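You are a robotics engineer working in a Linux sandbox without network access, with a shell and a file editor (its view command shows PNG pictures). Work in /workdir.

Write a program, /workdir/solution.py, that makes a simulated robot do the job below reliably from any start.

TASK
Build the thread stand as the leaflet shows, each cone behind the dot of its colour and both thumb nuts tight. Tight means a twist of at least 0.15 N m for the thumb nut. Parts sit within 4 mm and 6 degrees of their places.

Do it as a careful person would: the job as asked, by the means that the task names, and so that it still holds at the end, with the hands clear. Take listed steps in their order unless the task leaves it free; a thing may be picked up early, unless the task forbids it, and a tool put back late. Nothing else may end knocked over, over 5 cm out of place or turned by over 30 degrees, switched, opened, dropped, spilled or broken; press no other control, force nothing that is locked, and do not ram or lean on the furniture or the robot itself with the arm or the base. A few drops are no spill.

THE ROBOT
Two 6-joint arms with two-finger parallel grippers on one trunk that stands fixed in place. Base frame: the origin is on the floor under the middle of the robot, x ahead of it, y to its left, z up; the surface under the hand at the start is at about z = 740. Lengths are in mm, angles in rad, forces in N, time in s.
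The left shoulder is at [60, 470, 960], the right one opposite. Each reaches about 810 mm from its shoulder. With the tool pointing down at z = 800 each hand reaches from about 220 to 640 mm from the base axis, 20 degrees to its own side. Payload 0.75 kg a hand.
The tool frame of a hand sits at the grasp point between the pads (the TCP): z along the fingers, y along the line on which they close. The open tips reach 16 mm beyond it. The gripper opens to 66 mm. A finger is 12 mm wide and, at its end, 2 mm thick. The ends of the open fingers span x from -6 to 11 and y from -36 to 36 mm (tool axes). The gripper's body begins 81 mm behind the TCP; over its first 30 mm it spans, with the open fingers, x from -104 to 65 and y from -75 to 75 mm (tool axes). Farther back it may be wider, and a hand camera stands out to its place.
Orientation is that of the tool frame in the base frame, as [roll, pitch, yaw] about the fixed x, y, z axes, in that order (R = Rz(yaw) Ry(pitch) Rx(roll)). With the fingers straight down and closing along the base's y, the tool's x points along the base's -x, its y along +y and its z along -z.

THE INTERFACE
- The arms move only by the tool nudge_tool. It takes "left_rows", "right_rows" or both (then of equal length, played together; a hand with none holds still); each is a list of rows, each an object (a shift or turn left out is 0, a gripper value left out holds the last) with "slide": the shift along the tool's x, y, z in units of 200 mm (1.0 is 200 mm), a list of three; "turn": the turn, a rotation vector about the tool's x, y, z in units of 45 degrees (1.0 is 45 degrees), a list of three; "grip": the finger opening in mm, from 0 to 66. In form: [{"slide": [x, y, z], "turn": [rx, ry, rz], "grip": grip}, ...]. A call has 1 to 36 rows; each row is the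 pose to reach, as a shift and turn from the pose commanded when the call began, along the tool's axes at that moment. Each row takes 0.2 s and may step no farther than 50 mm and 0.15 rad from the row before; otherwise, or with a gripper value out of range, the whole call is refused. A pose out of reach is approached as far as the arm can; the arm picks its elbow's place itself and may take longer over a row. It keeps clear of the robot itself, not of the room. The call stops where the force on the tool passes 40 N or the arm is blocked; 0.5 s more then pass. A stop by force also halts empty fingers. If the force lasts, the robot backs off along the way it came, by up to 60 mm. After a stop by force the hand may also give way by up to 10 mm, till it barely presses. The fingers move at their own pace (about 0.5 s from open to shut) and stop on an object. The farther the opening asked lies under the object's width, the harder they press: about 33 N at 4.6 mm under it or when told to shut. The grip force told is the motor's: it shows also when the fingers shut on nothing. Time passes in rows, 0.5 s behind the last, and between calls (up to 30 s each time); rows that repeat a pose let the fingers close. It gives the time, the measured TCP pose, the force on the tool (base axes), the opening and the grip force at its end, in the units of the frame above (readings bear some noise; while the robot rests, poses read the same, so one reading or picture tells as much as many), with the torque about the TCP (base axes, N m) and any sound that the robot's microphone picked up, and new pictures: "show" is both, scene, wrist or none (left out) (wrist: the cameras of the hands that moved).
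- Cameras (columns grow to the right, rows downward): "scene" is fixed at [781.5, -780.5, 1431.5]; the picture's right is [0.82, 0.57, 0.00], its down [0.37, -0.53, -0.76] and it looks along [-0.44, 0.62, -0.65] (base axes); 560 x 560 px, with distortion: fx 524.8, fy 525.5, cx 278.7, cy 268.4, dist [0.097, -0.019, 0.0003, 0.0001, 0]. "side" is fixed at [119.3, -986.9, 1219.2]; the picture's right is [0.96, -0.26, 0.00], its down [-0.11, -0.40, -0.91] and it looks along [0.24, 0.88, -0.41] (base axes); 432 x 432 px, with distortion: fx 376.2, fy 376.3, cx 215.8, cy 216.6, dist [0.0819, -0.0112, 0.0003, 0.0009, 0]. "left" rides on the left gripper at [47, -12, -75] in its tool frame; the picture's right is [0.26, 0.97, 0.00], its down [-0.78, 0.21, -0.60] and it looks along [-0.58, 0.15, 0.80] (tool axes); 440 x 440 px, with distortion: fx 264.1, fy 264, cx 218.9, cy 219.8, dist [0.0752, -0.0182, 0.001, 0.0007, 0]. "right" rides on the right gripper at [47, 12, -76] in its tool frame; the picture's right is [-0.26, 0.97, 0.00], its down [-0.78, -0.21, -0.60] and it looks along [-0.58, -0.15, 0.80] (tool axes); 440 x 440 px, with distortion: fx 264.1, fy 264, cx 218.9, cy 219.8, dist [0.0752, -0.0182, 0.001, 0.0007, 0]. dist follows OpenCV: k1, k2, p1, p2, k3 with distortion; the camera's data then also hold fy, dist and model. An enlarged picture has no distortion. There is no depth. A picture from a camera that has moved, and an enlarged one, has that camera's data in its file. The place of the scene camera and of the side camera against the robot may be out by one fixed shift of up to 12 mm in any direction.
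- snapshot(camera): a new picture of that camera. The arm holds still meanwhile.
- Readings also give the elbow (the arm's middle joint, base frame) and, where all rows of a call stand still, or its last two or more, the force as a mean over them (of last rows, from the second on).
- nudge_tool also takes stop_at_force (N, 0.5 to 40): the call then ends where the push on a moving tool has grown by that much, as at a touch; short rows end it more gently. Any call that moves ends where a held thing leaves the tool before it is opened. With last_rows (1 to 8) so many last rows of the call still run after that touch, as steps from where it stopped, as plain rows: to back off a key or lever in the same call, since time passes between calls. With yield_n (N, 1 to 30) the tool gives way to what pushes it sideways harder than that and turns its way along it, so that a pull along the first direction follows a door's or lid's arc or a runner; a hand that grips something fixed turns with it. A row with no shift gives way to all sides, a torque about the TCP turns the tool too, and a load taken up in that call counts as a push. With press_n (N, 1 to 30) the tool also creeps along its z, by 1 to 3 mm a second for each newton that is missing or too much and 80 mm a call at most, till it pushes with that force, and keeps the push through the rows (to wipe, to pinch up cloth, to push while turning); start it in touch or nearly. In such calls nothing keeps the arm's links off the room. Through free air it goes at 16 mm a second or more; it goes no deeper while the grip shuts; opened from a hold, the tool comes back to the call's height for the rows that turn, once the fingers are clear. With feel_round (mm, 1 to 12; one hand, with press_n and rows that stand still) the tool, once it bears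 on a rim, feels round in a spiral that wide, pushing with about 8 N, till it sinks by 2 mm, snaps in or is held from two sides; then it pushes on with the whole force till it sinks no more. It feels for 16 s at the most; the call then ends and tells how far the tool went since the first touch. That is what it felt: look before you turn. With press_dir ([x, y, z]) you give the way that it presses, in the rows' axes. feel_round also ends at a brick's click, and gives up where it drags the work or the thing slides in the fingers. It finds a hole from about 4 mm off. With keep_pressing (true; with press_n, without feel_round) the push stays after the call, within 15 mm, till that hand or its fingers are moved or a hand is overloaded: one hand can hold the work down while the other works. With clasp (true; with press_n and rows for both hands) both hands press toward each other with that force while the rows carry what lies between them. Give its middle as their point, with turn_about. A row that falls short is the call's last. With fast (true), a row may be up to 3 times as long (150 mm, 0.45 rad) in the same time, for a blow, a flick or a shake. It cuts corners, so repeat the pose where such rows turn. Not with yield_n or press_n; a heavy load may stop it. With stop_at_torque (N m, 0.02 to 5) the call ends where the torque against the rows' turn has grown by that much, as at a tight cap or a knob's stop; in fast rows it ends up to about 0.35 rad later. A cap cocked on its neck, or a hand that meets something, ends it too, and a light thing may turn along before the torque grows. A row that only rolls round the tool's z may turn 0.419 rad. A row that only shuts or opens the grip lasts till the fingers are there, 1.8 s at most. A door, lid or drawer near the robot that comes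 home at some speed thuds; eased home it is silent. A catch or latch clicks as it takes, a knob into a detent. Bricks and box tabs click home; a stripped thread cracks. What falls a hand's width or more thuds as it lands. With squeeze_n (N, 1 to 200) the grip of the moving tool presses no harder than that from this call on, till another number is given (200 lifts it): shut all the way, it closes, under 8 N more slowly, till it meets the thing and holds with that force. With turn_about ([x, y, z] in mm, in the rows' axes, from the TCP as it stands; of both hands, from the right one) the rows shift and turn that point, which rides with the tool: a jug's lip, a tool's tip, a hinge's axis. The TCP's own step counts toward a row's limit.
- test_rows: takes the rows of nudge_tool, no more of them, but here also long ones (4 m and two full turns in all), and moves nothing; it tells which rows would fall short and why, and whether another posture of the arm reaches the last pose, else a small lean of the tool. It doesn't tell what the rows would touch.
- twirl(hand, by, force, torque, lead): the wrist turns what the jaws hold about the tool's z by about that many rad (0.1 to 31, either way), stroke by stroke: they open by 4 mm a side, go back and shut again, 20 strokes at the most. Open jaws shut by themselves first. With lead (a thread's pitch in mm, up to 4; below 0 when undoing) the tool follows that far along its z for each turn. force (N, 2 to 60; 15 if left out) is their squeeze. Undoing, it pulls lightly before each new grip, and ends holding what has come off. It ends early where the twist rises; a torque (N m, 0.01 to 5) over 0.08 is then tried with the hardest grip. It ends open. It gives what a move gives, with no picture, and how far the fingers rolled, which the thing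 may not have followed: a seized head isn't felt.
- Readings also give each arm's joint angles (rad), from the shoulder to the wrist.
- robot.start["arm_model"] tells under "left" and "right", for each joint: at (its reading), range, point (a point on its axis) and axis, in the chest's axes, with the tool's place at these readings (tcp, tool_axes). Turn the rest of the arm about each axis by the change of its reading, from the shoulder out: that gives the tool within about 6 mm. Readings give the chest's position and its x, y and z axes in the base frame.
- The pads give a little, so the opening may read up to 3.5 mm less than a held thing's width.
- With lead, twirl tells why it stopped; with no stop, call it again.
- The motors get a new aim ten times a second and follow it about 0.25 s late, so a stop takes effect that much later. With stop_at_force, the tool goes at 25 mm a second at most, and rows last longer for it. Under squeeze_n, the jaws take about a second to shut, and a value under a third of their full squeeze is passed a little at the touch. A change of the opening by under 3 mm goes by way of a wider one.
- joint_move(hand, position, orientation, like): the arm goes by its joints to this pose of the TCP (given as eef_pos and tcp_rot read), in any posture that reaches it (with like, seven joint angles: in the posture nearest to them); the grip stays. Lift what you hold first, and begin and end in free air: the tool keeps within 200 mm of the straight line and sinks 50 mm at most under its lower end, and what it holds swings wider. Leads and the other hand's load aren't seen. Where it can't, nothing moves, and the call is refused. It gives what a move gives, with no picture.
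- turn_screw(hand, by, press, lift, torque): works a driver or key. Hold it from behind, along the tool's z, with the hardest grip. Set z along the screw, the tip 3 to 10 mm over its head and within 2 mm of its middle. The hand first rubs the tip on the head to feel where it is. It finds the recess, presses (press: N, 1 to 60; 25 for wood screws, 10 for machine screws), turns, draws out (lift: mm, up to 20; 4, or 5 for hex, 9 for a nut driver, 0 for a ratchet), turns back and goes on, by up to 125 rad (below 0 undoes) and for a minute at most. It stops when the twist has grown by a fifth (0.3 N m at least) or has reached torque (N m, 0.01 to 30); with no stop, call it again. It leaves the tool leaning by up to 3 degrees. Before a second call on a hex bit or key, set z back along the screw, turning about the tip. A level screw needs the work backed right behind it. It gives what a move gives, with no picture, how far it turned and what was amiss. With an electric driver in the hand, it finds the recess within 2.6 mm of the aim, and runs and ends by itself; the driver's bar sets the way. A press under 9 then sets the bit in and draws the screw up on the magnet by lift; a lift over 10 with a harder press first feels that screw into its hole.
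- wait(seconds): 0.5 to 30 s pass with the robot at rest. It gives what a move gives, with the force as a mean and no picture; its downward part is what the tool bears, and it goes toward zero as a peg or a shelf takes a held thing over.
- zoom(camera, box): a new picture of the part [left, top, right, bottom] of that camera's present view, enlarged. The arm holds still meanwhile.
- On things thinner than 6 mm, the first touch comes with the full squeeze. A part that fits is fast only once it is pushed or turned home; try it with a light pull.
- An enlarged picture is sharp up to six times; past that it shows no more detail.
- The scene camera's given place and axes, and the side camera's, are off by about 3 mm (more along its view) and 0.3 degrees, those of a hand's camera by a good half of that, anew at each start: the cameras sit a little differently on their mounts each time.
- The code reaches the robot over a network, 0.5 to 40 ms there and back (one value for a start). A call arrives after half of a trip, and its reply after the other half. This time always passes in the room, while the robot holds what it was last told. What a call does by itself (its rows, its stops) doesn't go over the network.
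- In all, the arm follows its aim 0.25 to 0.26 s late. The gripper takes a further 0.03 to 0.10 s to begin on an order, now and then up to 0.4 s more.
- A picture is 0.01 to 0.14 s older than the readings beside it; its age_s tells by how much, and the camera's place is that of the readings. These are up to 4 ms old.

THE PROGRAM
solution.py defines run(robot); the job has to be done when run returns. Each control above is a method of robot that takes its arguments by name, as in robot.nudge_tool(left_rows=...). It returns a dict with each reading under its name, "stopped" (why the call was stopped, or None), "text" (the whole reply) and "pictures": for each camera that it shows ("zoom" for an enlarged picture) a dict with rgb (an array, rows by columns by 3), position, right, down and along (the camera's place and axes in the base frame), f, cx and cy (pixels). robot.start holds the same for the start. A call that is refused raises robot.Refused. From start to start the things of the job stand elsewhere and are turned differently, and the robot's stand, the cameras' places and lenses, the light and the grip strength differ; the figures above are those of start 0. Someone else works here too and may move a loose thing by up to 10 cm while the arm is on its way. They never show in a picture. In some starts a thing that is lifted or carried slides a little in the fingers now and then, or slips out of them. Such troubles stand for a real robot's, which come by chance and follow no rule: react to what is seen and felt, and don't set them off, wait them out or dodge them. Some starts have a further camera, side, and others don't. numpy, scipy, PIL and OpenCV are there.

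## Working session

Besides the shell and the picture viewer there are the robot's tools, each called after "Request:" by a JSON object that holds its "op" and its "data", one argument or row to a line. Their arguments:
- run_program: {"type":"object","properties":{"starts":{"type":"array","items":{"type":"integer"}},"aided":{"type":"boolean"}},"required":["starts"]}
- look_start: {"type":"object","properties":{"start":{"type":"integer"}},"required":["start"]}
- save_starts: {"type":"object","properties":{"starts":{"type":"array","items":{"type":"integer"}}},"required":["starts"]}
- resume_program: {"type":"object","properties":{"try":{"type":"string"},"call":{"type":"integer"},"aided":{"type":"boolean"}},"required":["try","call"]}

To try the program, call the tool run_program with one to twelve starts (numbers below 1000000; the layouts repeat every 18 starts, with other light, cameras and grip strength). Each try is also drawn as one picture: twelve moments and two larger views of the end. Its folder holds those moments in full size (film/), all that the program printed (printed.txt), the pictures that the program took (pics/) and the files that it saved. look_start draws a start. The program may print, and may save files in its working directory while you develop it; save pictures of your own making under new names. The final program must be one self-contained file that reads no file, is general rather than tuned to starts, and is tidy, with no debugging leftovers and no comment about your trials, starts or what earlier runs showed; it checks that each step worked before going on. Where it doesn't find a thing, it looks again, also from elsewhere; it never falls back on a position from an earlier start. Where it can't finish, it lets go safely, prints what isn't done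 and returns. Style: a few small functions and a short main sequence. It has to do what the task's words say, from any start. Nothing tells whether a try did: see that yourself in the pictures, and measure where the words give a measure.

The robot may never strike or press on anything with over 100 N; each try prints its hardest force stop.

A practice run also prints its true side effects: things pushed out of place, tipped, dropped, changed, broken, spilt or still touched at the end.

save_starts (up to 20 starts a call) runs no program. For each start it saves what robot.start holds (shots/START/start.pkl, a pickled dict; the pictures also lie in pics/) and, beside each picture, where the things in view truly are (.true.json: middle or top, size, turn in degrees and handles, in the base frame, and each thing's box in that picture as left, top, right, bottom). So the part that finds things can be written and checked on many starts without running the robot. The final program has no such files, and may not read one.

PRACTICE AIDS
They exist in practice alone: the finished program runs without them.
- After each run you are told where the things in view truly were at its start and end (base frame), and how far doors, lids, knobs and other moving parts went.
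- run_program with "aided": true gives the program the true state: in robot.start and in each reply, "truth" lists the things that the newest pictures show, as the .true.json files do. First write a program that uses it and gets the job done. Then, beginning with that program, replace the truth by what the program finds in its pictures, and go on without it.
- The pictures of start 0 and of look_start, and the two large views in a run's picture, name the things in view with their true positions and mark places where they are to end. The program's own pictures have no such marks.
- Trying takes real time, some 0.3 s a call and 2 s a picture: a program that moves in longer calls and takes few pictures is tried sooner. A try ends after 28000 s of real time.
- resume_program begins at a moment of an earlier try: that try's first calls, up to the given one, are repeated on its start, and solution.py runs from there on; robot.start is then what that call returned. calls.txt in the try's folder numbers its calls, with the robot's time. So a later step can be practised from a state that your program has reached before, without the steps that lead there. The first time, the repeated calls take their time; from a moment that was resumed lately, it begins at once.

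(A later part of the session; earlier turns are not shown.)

```bash
cd /workdir && cat src/50_world.py src/60_plan.py
```

```text
# ------------------------------------------------------------------- bench

ERROR_SPREAD = np.r_[radians([2, 2, 2, 2.5, 2.5, 2.5]), 2, 2, 2, radians([0.25] * 3), radians([0.03, 0.05])]
SIGHT_SPREAD = np.r_[0.3, 0.3, 0.3, radians([0.07] * 3)]


class Bench:
    """What is known of the robot's errors and of the things on the table."""

    def __init__(self, robot):
        self.robot = robot
        self.arms = [Arm(robot, side) for side in SIDES]
        self.place = np.zeros(3)        # x, y and heading of the base
        self.doubt = np.diag(np.r_[ERROR_SPREAD, ERROR_SPREAD, 100, 100, 1] ** 2)
        self.colours, self.parts, self.fixtures, self.trays = [], [], [], []
        self.leaflet = self.rack = None
        self.worktop = None             # the stretch of table that the trays span
        self.reserved = []              # room where nothing is to be set down
        self.missing = []               # parts that were not found again
        self.random = np.random.default_rng(0)

    @property
    def base(self):
        return shift([*self.place[:2], TABLE]) @ spin(2, self.place[2])

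    @property
    def loose(self):
        """The turned parts that stand on the table."""
        return [part for part in self.parts if isinstance(part.kind, Round) and not part.seated]

    def in_rack(self, part):
        return part.kind is POST and distances(part.pose[None, :3, 3], [self.rack]).min() < 0 and slant(part.pose) < 0.2

    def other(self, arm):
        return self.arms[1 - self.arms.index(arm)]

    def calibrate(self, arm, view, match, moved=0.0):
        """Kalman update of an arm's errors and the base's place from one sighting of the base."""
        seen = inv(view.pose) @ match.pose
        carry = np.kron(np.eye(2), seen[:3, :3])
        carry[:3, 3:] = np.cross(seen[:3, 3], seen[:3, :3], axis=0)
        noise = carry @ inv(match.information) @ carry.T + np.diag(SIGHT_SPREAD ** 2)
        own = np.r_[14 * self.arms.index(arm) + np.arange(14), 28:31]
        self.doubt += np.diag(np.r_[0.005 * ERROR_SPREAD, 0.005 * ERROR_SPREAD, moved, moved, moved / 150] ** 2)

        def miss(x):
            base = shift([*x[14:16], TABLE]) @ spin(2, x[16])
            return untwist(inv(arm.camera(view.joints, x[:14])) @ base @ inv(seen))

        state = before = np.r_[self.arms[0].errors, self.arms[1].errors, self.place]
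        slopes = np.zeros((6, len(state)))
        for _ in range(3):
            now = miss(state[own])
            slopes[:, own] = np.transpose([miss(state[own] + step) - now for step in 1e-5 * np.eye(17)]) / 1e-5
            gain = self.doubt @ slopes.T @ inv(slopes @ self.doubt @ slopes.T + noise)
            state = before - gain @ (now - slopes @ (state - before))
        self.doubt -= gain @ slopes @ self.doubt
        self.doubt = (self.doubt + self.doubt.T) / 2
        former = self.base
        self.arms[0].errors, self.arms[1].errors, self.place = np.split(state, [14, 28])
        for part in self.parts:
            part.pose = self.base @ inv(former) @ part.pose if part.seated else part.pose
        view.pose = arm.camera(view.joints, arm.errors)

    def bodies(self, ignored=None):
        """All that a hand must keep clear of."""
        bodies = [box(np.eye(4), 2000, 2000, 0, TABLE), box(np.eye(4), 182, 650, 0, 835),
                  box(self.base, 177, 55, 0, PLATE, 14), *self.fixtures]
        bodies += [box(self.base @ shift([x, y, 0]), min(r, 11), min(r, 11), low, high, 2.5)
                   for x, y, r, low, _, high in BASE_SOLIDS]
        skipped = [ignored] + [arm.load for arm in self.arms]
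        return bodies + [body for part in self.parts if part not in skipped for body in part.bodies]

    def floor(self, pose):
        """The height of what a loose part stands on."""
        for frame, half, height in [(self.base, (177, 55), PLATE)] + [(t, (115, 157), TRAY_FLOOR) for t in self.trays]:
            if (abs((inv(frame) @ pose)[:2, 3]) < half).all():
                return TABLE + height
        return TABLE

    def masked(self, view, wanted=None):
        """A view without the parts that may hide the wanted part, or the base."""
        near = [part for part in self.parts if wanted is None or part.top[2] > wanted.pose[2, 3] + 5
                and apart(shift(part.top), view.pose) < apart(shift(wanted.top), view.pose) - 8]
        return view.without([corners(body, 2) for part in near for body in part.bodies])

    def sight_base(self, arm, moved=1.0):
        """Improves the calibration and the base's place; false if the base is plainly not where it was."""
        view = self.masked(arm.picture())
        match = fit(view, base_outline, self.base, [8, 8, 8, 2, 2, 2], [14, 9, 5, 3, 2])
        log('base', arm.side, match.share, match.count, untwist(inv(self.base) @ match.pose) * [1, 1, 1, 57, 57, 57], view=view if self.parts else None, shape=base_outline, pose=match.pose)
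        if match.share > 0.65 and match.count > 45:
            self.calibrate(arm, view, match, moved)
        return match.share > 0.45 or match.count <= 40 * match.share

    def note_fixtures(self, views):
        self.trays = [find_tray(views, side) for side in SIDES]
        rack, sheet = find_rack(views, self.trays), find_leaflet(views)
        self.leaflet, self.rack = box(sheet, 215, 153, -6, 4), box(rack, 75, 18, 0, TRAY_FLOOR + RACK.height)
        prop = shift([*sheet[:2, 3], TABLE]) @ spin(2, heading(sheet)) @ shift([0, 60, 0])
        self.fixtures = [self.rack, box(find_wall(views) @ shift([-200, 0, 0]), 205, 900, 0, 900),
                         self.leaflet, box(prop, 190, 70, 0, 120)]
        self.fixtures += [box(rack @ shift([x, -58, 0]), 2.3, 2.3, 0, 14, 2.3) for x in (-70, 0, 70)]
        bar, brims = find_bar(views).pose, []
        for tray, x, y in [(tray, 118, 160) for tray in self.trays] + [(up(TABLE - bar[2, 3]) @ bar, 182, 30)]:
            brims.append(put(tray, rectangle((0, 0, 0), x, y, 0, 10)[:, :3])[:, :2])
            self.fixtures += [box(tray, x, y, 0, TRAY_FLOOR - 3)]
            self.fixtures += [box(tray @ shift([side * (x - 2.5), 0, 0]), 2.5, y, 0, TRAY_RIM) for side in (1, -1)]
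            self.fixtures += [box(tray @ shift([0, side * (y - 2.5), 0]), x, 2.5, 0, TRAY_RIM) for side in (1, -1)]
        self.worktop = cv2.convexHull(np.float32(np.vstack(brims)))
        self.parts += [Part(POST, rack @ spin(2, yaw) @ shift([50, 0, TRAY_FLOOR])) for yaw in (0, pi)]

    def note_bar(self, views):
        if any(part.kind is BAR and part.seated for part in self.parts):
            return
        match = find_bar(views)
        log('bar', match.share, match.pose[:3, 3])
        if match.share > 0.35:
            self.parts = [part for part in self.parts if part.kind is not BAR] + [Part(BAR, match.pose)]

    def note_round_parts(self, views):
        """Replaces the loose turned parts by those that these views show."""
        former, self.missing = self.loose + self.missing, []
        self.parts = [part for part in self.parts if part not in former]
        sockets = [box(self.base @ shift([*at, 0]), 11, 11, PLATE, SOCKET_TOP) for at in SOCKETS]
        views = [view.without([corners(body, 2) for body in sockets + [self.leaflet]]) for view in views]
        for kind in (CONE, DISH, HOLDER, NUT, BOBBIN):
            found = [(match, view) for view in views
                     for match in find_round(self.masked(view), kind, (170, -700), (700, 1400))]
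            for match, view in sorted(found, key=lambda pair: -pair[0].count * pair[0].share):
                pose = lowered(view, kind, match.pose, self.floor(match.pose))
                if distances(pose[None, :3, 3] + [0, 0, 4], [b for p in self.parts for b in p.bodies]).min() > 6:
                    part = Part(kind, pose, cone_colour(view, pose) if kind is CONE else None)
                    leaning = (old for old in alike(former, part) if slant(old.pose) > 0.2 and norm(old.top - part.top) < 8)
                    self.parts.append(next(leaning, part))
        former.sort(key=lambda part: -min([apart(part.pose, twin.pose) for twin in alike(self.loose, part)] + [999]))
        for part in former:
            if len(alike(self.loose + self.missing, part)) < len(alike(former, part)):
                (self.parts if self.search(part, views) else self.missing).append(part)

    def note_posts(self, views):
        """Checks that the loose posts are where they last rested, and else searches for them."""
        views = [view.without([corners(self.rack, 2)]) for view in views]
        for post in (part for part in self.parts if part.kind is POST and not part.seated):
            match = cross_check(views, POST, post.home, [4, 4, 0.1, 0.3, 0.3, 2], [12, 8, 5, 3])
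            post.pose = find_ends(views, post.pose) if match.share < 0.5 and self.search(post, views) else match.pose

    def search(self, part, views):
        """Looks for a fallen part ever farther from the way along which it was carried; true if it is found."""
        views = [self.masked(view) for view in views]
        spots = shift([*itertools.product(range(200, 801, 50), range(-700, 701, 50), [0])])
        for spot in spots[np.argsort(apart(spots, part.home) + apart(spots, part.pose))[:130]]:
            match = find_fallen(views, part.kind, up(self.floor(spot)) @ spot)
            if match.share > 0.6:
                part.pose = part.home = match.pose
                return True
        return False


def alike(parts, sample):
    return [part for part in parts if part.kind is sample.kind and part.colour == sample.colour]


def lowered(view, kind, pose, floor):
    """A sighted pose moved along the line of sight until it stands on a floor."""
    sight = put(pose, [0, 0, kind.height]) - view.pose[:3, 3]
    return shift(sight * (floor - pose[2, 3]) / sight[2]) @ pose


def cone_colour(view, pose):
    return colour_name(colour_at(view, put(pose, arc((0, 0, 97), 19, 0)[:, :3])))


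def distances(points, bodies):
    """From each point to each body; negative inside."""
    poses, halves, rounding = (np.array(column, np.float32) for column in zip(*bodies))
    frames = inv(poses)
    x, y, z = (abs(np.float32(points) @ frames[:, i, :3].T + frames[:, i, 3]) - halves[:, i] for i in range(3))

    def joined(a, b):
        return np.hypot(a.clip(0), b.clip(0)) + np.maximum(a, b).clip(None, 0)

    return joined(joined(x + rounding, y + rounding) - rounding, z)


# ---------------------------------------------------------------- planning

STANDOFF, NUT_REACH = 50.0, 546.0


def clearances(arm, q, gap, bodies, loaded=False):
    """From each of the arm's spheres to each body near them, for any number of postures."""
    centres, radii = arm.spheres(q, gap, loaded)
    some = centres.reshape(-1, len(radii), 3)[:, ::7].reshape(-1, 3)
    near = distances(np.unique((some / 40).round() * 40, axis=0), bodies).min(0)
    return distances(centres, [body for body, far in zip(bodies, near) if far < max(near.min(), 0) + 150]) - radii[:, None]


def cost_of(arm, tools, gap, bodies):
    """How awkward each tool pose is; infinite where it is out of reach or blocked. Plans leave a reserve."""
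    q, reserve = inverse(arm.side, tools), bool(arm.load)
    cost, ok = np.full(q.shape[:-1], np.inf), arm.leeway(q).min(-1) > -0.05 * reserve
    if ok.any():
        room = clearances(arm, q[ok], gap, bodies).min(-2)
        strain = 30 * ((0.25 - arm.leeway(q[ok])).clip(0) ** 2).sum(-1) + 0.1 * abs(q[ok][:, 5])
        cost[ok] = np.where(room.min(-1) > -3 * reserve, ((10 - room).clip(0) ** 2).sum(-1) / 10 + strain, np.inf)
    return cost


def visit_cost(arm, tools, kind, lift, bodies):
    """The cost of coming to tool poses with open fingers and of lifting from them, or the reverse."""
    gap = opening(kind)
    return (cost_of(arm, tools, gap, bodies) + cost_of(arm, tools @ up(-STANDOFF / 2), gap, bodies) / 2
            + cost_of(arm, tools @ up(-STANDOFF), OPEN, bodies) / 2 + cost_of(arm, up(lift) @ tools, gap, bodies) / 2)


def opening(kind):
    return kind.width + 11


def room_along(arm, path, gap, bodies):
    """The least clearance on a joint path, leaving out what is as near at one of its ends."""
    steps = np.vstack([np.linspace(a, b, 3 + int(abs(b - a).max() / 0.05)) for a, b in zip(path, path[1:])])
    room = clearances(arm, steps, gap, bodies, True)
    return room[room < np.minimum(room[0], room[-1]) - 2].min(initial=99)


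def way_up(arm, q, gap, bodies):
    """Postures that rise from one, after a step aside if something is close over it."""
    options = []
    for aside in [np.zeros(3), *arc((0, 0, 5), 20, 0, 8)[:, :3], *arc((0, 0, 5), 45, 0, 8)[:, :3]]:
        way = arm.nearest(shift(aside) @ up(np.arange(0 if aside.any() else 50, 301, 50)) @ forward(arm.side, q))
        options.append((min(room_along(arm, [q, *way], gap, bodies), 15) - norm(aside) / 7, way))
        if options[0][0] > 8:
            break
    return max(options, key=lambda option: option[0])[1]


def travel(bench, arm, goal, grip=None):
    """Moves an arm to a posture, rising as high as it must to keep clear of things."""
    bodies, gap, options = bench.bodies() + bench.other(arm).bodies, max(arm.gap, grip or 0), []
    rise, fall = (way_up(arm, end, gap, bodies) for end in (arm.q, goal))
    for first, last in sorted(itertools.product((0, 1, 2, 3, 4, 5, 7), repeat=2), key=sum):
        path = [*rise[:first], *fall[:last][::-1], goal]
        options.append((room_along(arm, [arm.q, *path], gap, bodies), path))
        if options[-1][0] > 30:
            break
    room, path = max(options, key=lambda option: option[0] - len(option[1]) / 10)
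    log('travel', room, len(path), len(rise), len(fall)) if room < 10 or len(rise) + len(fall) > 12 else None
    if room < 0:
        raise Trouble('there is no free way for the %s arm' % arm.side)
    follow({arm: path}, grip, 0.6 if room < 20 else 1.2 if arm.load else 1.8)


def posture(arm, x, y, z, yaw, lean):
    """Joint angles for a pose of the left hand, or its mirror image for the right; in degrees."""
    side = SIDES[arm.side]
    return arm.nearest(shift([x, side * y, z]) @ pointing(radians(-side * yaw), radians(lean)))


def park(bench, arm):
    rest = posture(arm, 270, 450, 1060, 0, 0)
    if abs(arm.q - rest).max() > 0.1:
        travel(bench, arm, rest)


def call_up(bench, arm):
    """Clears the table for one arm."""
    if not bench.other(arm).load:
        park(bench, bench.other(arm))


@dataclass
class Seat:
    """Where a part belongs: its pose on the base, and how far above that it meets its pin or socket."""
    kind: object
    place: np.ndarray
    depth: float
    colour: str = None
    part: Part = None

    @property
    def grips(self):
        return self.kind.grips[:5 if self.kind is POST else 8]


def best_carry(bench, part, start, end, depth, grips):
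    """The cheapest (cost, arm, grip in the part's frame) to take a part from one pose to another."""
    bodies, options = bench.bodies(part), []
    choices = part.kind.turns[:, None] @ grips
    for arm in bench.arms:
        cost = visit_cost(arm, start @ choices, part.kind, 45, bodies)
        if np.isfinite(cost).any():
            cost += visit_cost(arm, end @ choices, part.kind, depth + 20, bodies).min(0) + 0.1 * np.arange(len(grips)) ** 2
        best = np.unravel_index(cost.argmin(), cost.shape)
        options.append((cost[best], arm, choices[best]))
    return min(options, key=lambda option: option[0])


def best_turn(bench, arm, pose, depth):
    """The cheapest (cost, turn of the part) to put a part at a pose as it is held."""
    kind = arm.load.kind
    cost = visit_cost(arm, up(3) @ pose @ kind.turns @ inv(arm.hold), kind, depth + 10, bench.bodies())
    return cost.min(), kind.turns[cost.argmin()]


def best_relay(bench, part, seat):
    """The cheapest (cost, arm, grip) to take a part to a spot from where it can go on to its seat, if it has one."""
    options = [(np.inf, None, None)]
    for spot in free_spots(bench, part):
        cost, arm, grip = best_carry(bench, part, part.pose, spot, 30, part.kind.grips)
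        options.append((cost + (cost < np.inf and onward_cost(bench, part, spot, seat)), arm, grip))
    return min(options, key=lambda option: option[0])


def onward_cost(bench, part, spot, seat):
    return 2 * best_carry(bench, part, spot, bench.base @ seat.place, seat.depth, seat.grips)[0] if seat else 0


def best_handover(bench, part, seat):
    """Giver, its grip, the taker's grip and the part's pose for passing a part from hand to hand."""
    bodies, kind = bench.bodies(part), part.kind
    giver = min(bench.arms, key=lambda arm: 0 if arm.load else norm(shoulder(arm.side) - part.top))
    taker, choices = bench.other(giver), kind.turns[:, None] @ kind.grips
    if giver.load:
        misfit = norm((giver.hold @ choices)[..., :3, :3] - np.eye(3), axis=(2, 3))
        fetch = np.where(misfit == misfit.min(), 0, np.inf)
    else:
        fetch = visit_cost(giver, part.pose @ choices, kind, 45, bodies)
    bring = visit_cost(taker, bench.base @ seat.place @ choices, kind, seat.depth + 20, bodies)
    bring[:], bring[:, len(seat.grips):] = bring.min(0), np.inf
    middles = shift([(x, y, 900) for x in (300, 360, 420) for y in (-60, 0, 60)])
    meetings, options = (middles[:, None] @ Round.turns[::2]).reshape(-1, 4, 4), [(np.inf,)]
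    gives, takes = ([(choice, cost + visit_cost(arm, meetings @ choice, kind, 0, bodies))
                     for choice, cost in zip(choices[costs < np.inf], costs[costs < np.inf])]
                    for arm, costs in ((giver, fetch), (taker, bring)))
    hand = np.array(hand_spheres(opening(kind)))
    for (give, first), (take, second) in itertools.product(gives, takes):
        spans = norm(put(give, hand[:, :3])[:, None] - put(take, hand[:, :3]), axis=2)
        room = (spans - hand[:, 3] - hand[:, 3:]).min()
        if room > 8:
            options.append(((first + second).min() - min(room, 30) / 5, give, take, meetings[(first + second).argmin()]))
    cost, *plan = min(options, key=lambda option: option[0])
    if np.isinf(cost):
        raise Trouble('the %s cannot be passed from hand to hand' % kind.name)
    return giver, *plan


def best_slide(bench):
    """The shortest free shift of the base after which an upright hand reaches each nut."""
    slides = np.array([(x, y, 0) for x in range(-150, 1, 5) for y in range(-150, 151, 5)])
    sockets = put(shift(slides) @ bench.base, [(*at, 0) for at in SOCKETS])
    reach = np.min([norm((sockets - shoulder(side))[..., :2], axis=2) for side in SIDES], 0).max(1)
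    rim = put(bench.base, rectangle((0, 0, 10), 177, 55, 0, 10, 14)[:, :3])
    cost = norm(slides, axis=1) + 10 * (reach - NUT_REACH + 8 * slides.any(1)).clip(0)
    for slide in slides[np.argsort(cost)]:
        if not slide.any() or distances(np.vstack(np.linspace(rim, rim + slide, 9)[1:]), bench.fixtures).min() > 3:
            return slide


def free_spots(bench, part):
    """Poses where a part could stand in between, those that both arms reach well first."""
    spots = shift([(x, y, 0) for x in range(250, 600, 12) for y in range(-264, 265, 24)])
    spots[:, 2, 3] = [bench.floor(spot) for spot in spots]
    brim = shift(arc((0, 0, 0), min(part.kind.radius, 20), 0, 6)[:, :3])
    level = [all(bench.floor(point) == spot[2, 3] for point in spot @ brim) for spot in spots]
    bodies = bench.bodies(part) + bench.reserved
    upright = [box(pose, *half[:2], -900, 900, corner) if slant(pose) < 0.1 else (pose, half, corner)
               for pose, half, corner in bodies]
    tall = np.array([corners(body)[:, 2].max() for body in bodies]) > spots[:, 2, 3:] + 2
    room = np.where(tall, distances(spots[:, :3, 3], upright), np.inf).min(1) - part.kind.radius
    cost = np.hypot(spots[:, 0, 3] - 60, abs(spots[:, 1, 3]) + 470) - 3 * room.clip(None, 30)
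    chosen = []
    for i in np.argsort(cost):
        inside = cv2.pointPolygonTest(bench.worktop, spots[i, :2, 3].tolist(), True) - part.kind.radius
        if level[i] and min(room[i], inside) > 8 and all(apart(spots[i], other) > 40 for other in chosen):
            chosen.append(spots[i])
    return chosen[:10]
```

```bash
cd /workdir && cat src/20_vision.py
```

```text
# ------------------------------------------------------------------ vision

class View:
    """An undistorted picture with the camera's place."""

    def __init__(self, picture):
        self.image = picture['rgb'].astype(np.float32)
        self.size = len(self.image)
        self.lens = np.array([[picture['f'], 0, picture['cx']], [0, picture['f'], picture['cy']], [0, 0, 1]])
        self.pose = shift(picture['position'])
        axes = np.array([picture['right'], picture['down'], picture['along']]).T
        self.pose[:3, :3] = Rotation.from_matrix(axes).as_matrix()
        self.covered = np.zeros(self.image.shape[:2], np.uint8)
        self.joints = None

    def project(self, points):
        rays = put(inv(self.pose), points) @ self.lens.T
        return rays[..., :2] / np.maximum(rays[..., 2:], 1.0)

    def scale(self, point):
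        """Pixels per mm at a point."""
        return self.lens[0, 0] / max(put(inv(self.pose), point)[2], 20.0)

    def sample(self, pixels, image=None):
        grid = np.clip(pixels, -9, 9999).astype(np.float32).reshape(len(pixels), -1, 2)
        image = self.image if image is None else image
        values = cv2.remap(image, grid, None, cv2.INTER_LINEAR, borderMode=cv2.BORDER_REPLICATE)
        return values.reshape(pixels.shape[:-1] + image.shape[2:])

    def shows(self, pixels):
        return (pixels.min(-1) > 3) & (pixels.max(-1) < self.size - 4) & (self.sample(pixels, self.covered) == 0)

    def without(self, bodies):
        """This view with convex bodies, given by their corners, masked out."""
        view = object.__new__(View)
        view.__dict__.update(self.__dict__, covered=self.covered.copy())
        for corners in bodies:
            ahead = corners[put(inv(self.pose), corners)[:, 2] > 8]
            if len(ahead) > 2:
                cv2.fillConvexPoly(view.covered, cv2.convexHull(self.project(ahead).astype(np.int32)), 255)
        return view

    def plan(self, corner, size, step):
        """The picture as it falls on a level rectangle, and where that is seen."""
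        camera = self.lens @ inv(self.pose)[:3]
        warp = np.c_[camera[:, :2] * step, camera @ np.r_[corner, 1]]
        size = tuple(int(n / step) for n in size)
        flags = cv2.WARP_INVERSE_MAP | cv2.INTER_LINEAR
        seen = cv2.warpPerspective(255 - self.covered, warp, size, flags=flags) == 255
        seen &= np.add.outer(warp[2, 1] * np.arange(size[1]), warp[2, 0] * np.arange(size[0])) + warp[2, 2] > 0
        return cv2.warpPerspective(self.image, warp, size, flags=flags), seen


# An outline is an array with one row for each edge point: place, direction and
# shade (1 if the picture is lighter to the left of the direction, -1 if darker).

def arc(centre, radius, shade, count=32, start=0.0, span=2 * pi):
    angle = start + (np.arange(count) + 0.5) / count * span
    cos, sin, zero = np.cos(angle), np.sin(angle), np.zeros(count)
    return np.c_[centre + radius * np.c_[cos, sin, zero], -sin, cos, zero, zero + shade]


def ribbed(radius, z, ribs, depth):
    angle = np.arange(96) * pi / 48
    rim = radius * (1 + depth * np.cos(ribs * angle)) * np.exp(1j * angle)
    way = np.exp(1j * np.angle(np.roll(rim, -1) - np.roll(rim, 1)))
    return np.c_[rim.real, rim.imag, np.full(96, z), way.real, way.imag, np.zeros((96, 2))]


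def line(start, end, shade, count):
    way = np.subtract(end, start)
    return np.c_[start + np.outer((np.arange(count) + 0.5) / count, way), np.tile([*way / norm(way), shade], (count, 1))]


def rectangle(centre, half_x, half_y, shade, spacing, corner=0.0):
    edges = []
    for k in range(4):
        a, b = (half_y, half_x) if k % 2 else (half_x, half_y)
        frame = shift(centre) @ spin(2, k * pi / 2)
        edges.append(line(*put(frame, [[a, corner - b, 0], [a, b - corner, 0]]), shade, int(2 * b / spacing)))
        if corner > 2:
            edges.append(arc(put(frame, [a - corner, b - corner, 0]), corner, shade, 5, k * pi / 2, pi / 2))
    return np.vstack(edges)


def flanks(solid, eye, shade, count):
    """The two silhouette lines of an upright frustum (x, y, r0, z0, r1, z1)."""
    x, y, r0, z0, r1, z1 = solid
    ratio = (r0 + (r1 - r0) * (eye[2] - z0) / (z1 - z0)) / max(np.hypot(eye[0] - x, eye[1] - y), 1e-6)
    if abs(ratio) >= 1:
        return np.zeros((0, 7))
    edges = []
    for side in (1, -1):
        frame = shift([x, y, 0]) @ spin(2, np.arctan2(eye[1] - y, eye[0] - x) + side * np.arccos(ratio))
        edges.append(line(*put(frame, [[r0, 0, z0], [r1, 0, z1]])[::side], shade, count))
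    return np.vstack(edges)


def facing(edges, eye):
    """Which points of a level, anticlockwise outline have their wall towards the eye."""
    return (eye[0] - edges[:, 0]) * edges[:, 4] > (eye[1] - edges[:, 1]) * edges[:, 3]


def unhidden(edges, eye, solids):
    """The edge points that no upright frustum hides from the eye."""
    x, y, r0, z0, r1, z1 = np.array(solids, float).T
    px, py, pz = edges[:, :3].T[..., None]
    dx, dy, dz = (eye - edges[:, :3]).T[..., None]
    enter, leave = np.sort([(z0 + 0.1 - pz) / dz, (z1 - 0.1 - pz) / dz], 0).clip(0, 1)
    slope = (r1 - r0) / (z1 - z0)
    radius, growth = r0 - 0.2 + slope * (pz - z0), slope * dz
    a = dx ** 2 + dy ** 2 - growth ** 2
    b = (px - x) * dx + (py - y) * dy - radius * growth
    c = (px - x) ** 2 + (py - y) ** 2 - radius ** 2
    t = np.array([enter, leave, np.clip(-b / np.maximum(a, 1e-9), enter, leave)])
    return edges[~((enter < leave) & (((a * t + 2 * b) * t + c).min(0) < 0)).any(1)]


def projected(view, shape, pose):
    """The points of a shape's outline that are in view, thinned out: rows, pixels and normals to their left."""
    edges = shape(put(inv(pose), view.pose[:3, 3]))
    pixels = view.project(put(pose, edges[:, :3]))
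    along = view.project(put(pose, edges[:, :3] + 0.1 * edges[:, 3:6])) - pixels
    normals = along[:, ::-1] * [1, -1] / (norm(along, axis=1, keepdims=True) + 1e-9)
    keep = np.unique(pixels // 3 @ [1, 1e4], return_index=True)[1]
    keep = keep[view.shows(pixels[keep])] if len(keep) else keep
    return edges[keep], pixels[keep], normals[keep]


def find_edges(view, pixels, normals, shades, reach):
    """The likeliest edge along each normal, and whether there is one."""
    across = np.arange(-reach - 3, reach + 3.1, 0.5)
    grid = (pixels[:, None, None] + across[:, None, None] * normals[:, None, None]
            + np.linspace(-2, 2, 4)[:, None] * (normals[:, ::-1] * [1, -1])[:, None, None])
    profile = 20 * np.sqrt(view.sample(grid).mean(2) + 4)
    slope = 2 * gaussian_filter1d(profile, 1.6, axis=1, order=1)
    strength = norm(slope, axis=2) * (slope.sum(2) * shades[:, None] >= 0)
    before, peak, after = strength[:, 5:-7], strength[:, 6:-6], strength[:, 7:-5]
    merit = peak * (peak >= before) * (peak >= after) * np.exp(-(across[6:-6] / reach) ** 2)
    best = np.arange(len(pixels)), merit.argmax(1)
    fine = 0.25 * (before - after)[best] / np.minimum((before - 2 * peak + after)[best], -1e-6)
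    found = pixels + (across[6:-6][best[1]] + fine.clip(-0.5, 0.5))[:, None] * normals
    return found, (merit[best] > 0) & (peak[best] > 4) & view.shows(found)


@dataclass
class Match:
    pose: np.ndarray
    share: float = 0.0      # of the outline in view, how much lies on an edge
    count: int = 0
    information: np.ndarray = None


def varied(pose, steps, frame):
    """A pose after small shifts and turns along a frame that rides with it."""
    return pose @ frame @ twist(steps) @ inv(frame)


def fit(view, shape, start, slack, reaches, frame=np.eye(4)):
    """Moves a shape onto the picture's edges; slack is the start's spread in mm and degrees."""
    prior = np.diag(np.r_[slack[:3], radians(slack[3:])] ** -2.0)
    probes = np.vstack([np.zeros(6), np.diag([1e-2] * 3 + [1e-4] * 3)])
    step = np.zeros(6)
    for reach in reaches:
        edges, pixels, normals = projected(view, shape, varied(start, step, frame))
        if len(edges) < 8:
            return Match(start)
        found, good = find_edges(view, pixels, normals, edges[:, 6], reach)
        for _ in range(5):
            misses = ((view.project(put(varied(start, step + probes, frame), edges[:, :3])) - found) * normals).sum(-1)
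            slopes = (misses[1:] - misses[0]) / probes.sum(0)[:, None]
            weights = good / (1 + (5 * misses[0] / reach) ** 2) / (reach / 4) ** 2
            information = (slopes * weights) @ slopes.T
            step -= np.linalg.solve(information + prior, (slopes * weights) @ misses[0] + prior @ step)
    close = good & (abs(misses[0]) < 0.4 * reaches[-1])
    return Match(varied(start, step, frame), close.mean(), int(close.sum()), information)


def best_of(view, shape, poses, blur=1.0):
    """Of poses that lie close to the first, the one whose outline follows the picture's edges best."""
    edges, _, normals = projected(view, shape, poses[0])
    if len(edges) < 8:
        return poses[0]
    image = cv2.GaussianBlur(20 * np.sqrt(view.image + 4), (0, 0), blur)
    pixels = view.project(put(poses, edges[:, :3]))
    across, along = (view.sample(pixels + blur * way, image) - view.sample(pixels - blur * way, image)
                     for way in (normals, normals[:, ::-1] * [1, -1]))
    power, stray = (across ** 2).sum(-1), (along ** 2).sum(-1)
    merit = (power * (across.sum(-1) * edges[:, 6] >= 0) - stray) / (power + stray + 150)
    return poses[(merit * view.shows(pixels)).sum(1).argmax()]


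def ring_response(image, seen, rings):
    """How well concentric circles (radius in pixels, shade) match around each pixel of a plan."""
    image = cv2.GaussianBlur(20 * np.sqrt(image + 4), (0, 0), 0.8)
    dx, dy = (cv2.Sobel(image, -1, *order, scale=1 / 4) for order in ((1, 0), (0, 1)))
    xx, xy, yy = (dx * dx).sum(2), (dx * dy).sum(2), (dy * dy).sum(2)
    gain = cv2.erode(seen.astype(np.float32), np.ones((5, 5))) / (xx + yy + 100)
    total = 0
    for radius, shade in rings:
        y, x = np.mgrid[-int(radius) - 2:int(radius) + 3, -int(radius) - 2:int(radius) + 3]
        band, angle = np.exp(-(np.hypot(x, y) - radius) ** 2), np.arctan2(y, x) * (1 if shade else 2)
        if shade:
            cos, sin = (-shade * d.sum(2) * np.sqrt(gain / 3) for d in (dx, dy))
        else:
            cos, sin = (xx - yy) * gain, 2 * xy * gain
        total += (cv2.filter2D(cos, -1, band * np.cos(angle)) + cv2.filter2D(sin, -1, band * np.sin(angle))) / band.sum()
    return total / len(rings)


def best_rectangle(feature, corner, step, patches, spread):
    """Best level pose for patches (x, y, half x, half y, weight) on a plan, within so many degrees of crosswise."""
    half = int(max(np.hypot(abs(x) + a, abs(y) + b) for x, y, a, b, _ in patches) / step) + 2
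    rows, columns = np.mgrid[-half:half + 1, -half:half + 1] * step
    results = []
    for yaw in radians(np.arange(-spread, spread + 1, 2) - 90):
        u, v = columns * np.cos(yaw) + rows * np.sin(yaw), rows * np.cos(yaw) - columns * np.sin(yaw)
        kernel = sum(weight * np.clip(np.minimum(a - abs(u - x), b - abs(v - y)) / step + 0.5, 0, 1)
                     for x, y, a, b, weight in patches)
        response = cv2.filter2D(feature.astype(np.float32), -1, kernel / kernel.clip(0).sum(),
                                borderType=cv2.BORDER_CONSTANT)
        _, merit, _, (column, row) = cv2.minMaxLoc(response)
        results.append((merit, shift(corner + step * np.array([column, row, 0])) @ spin(2, yaw)))
    return max(results, key=lambda result: result[0])[1]
```

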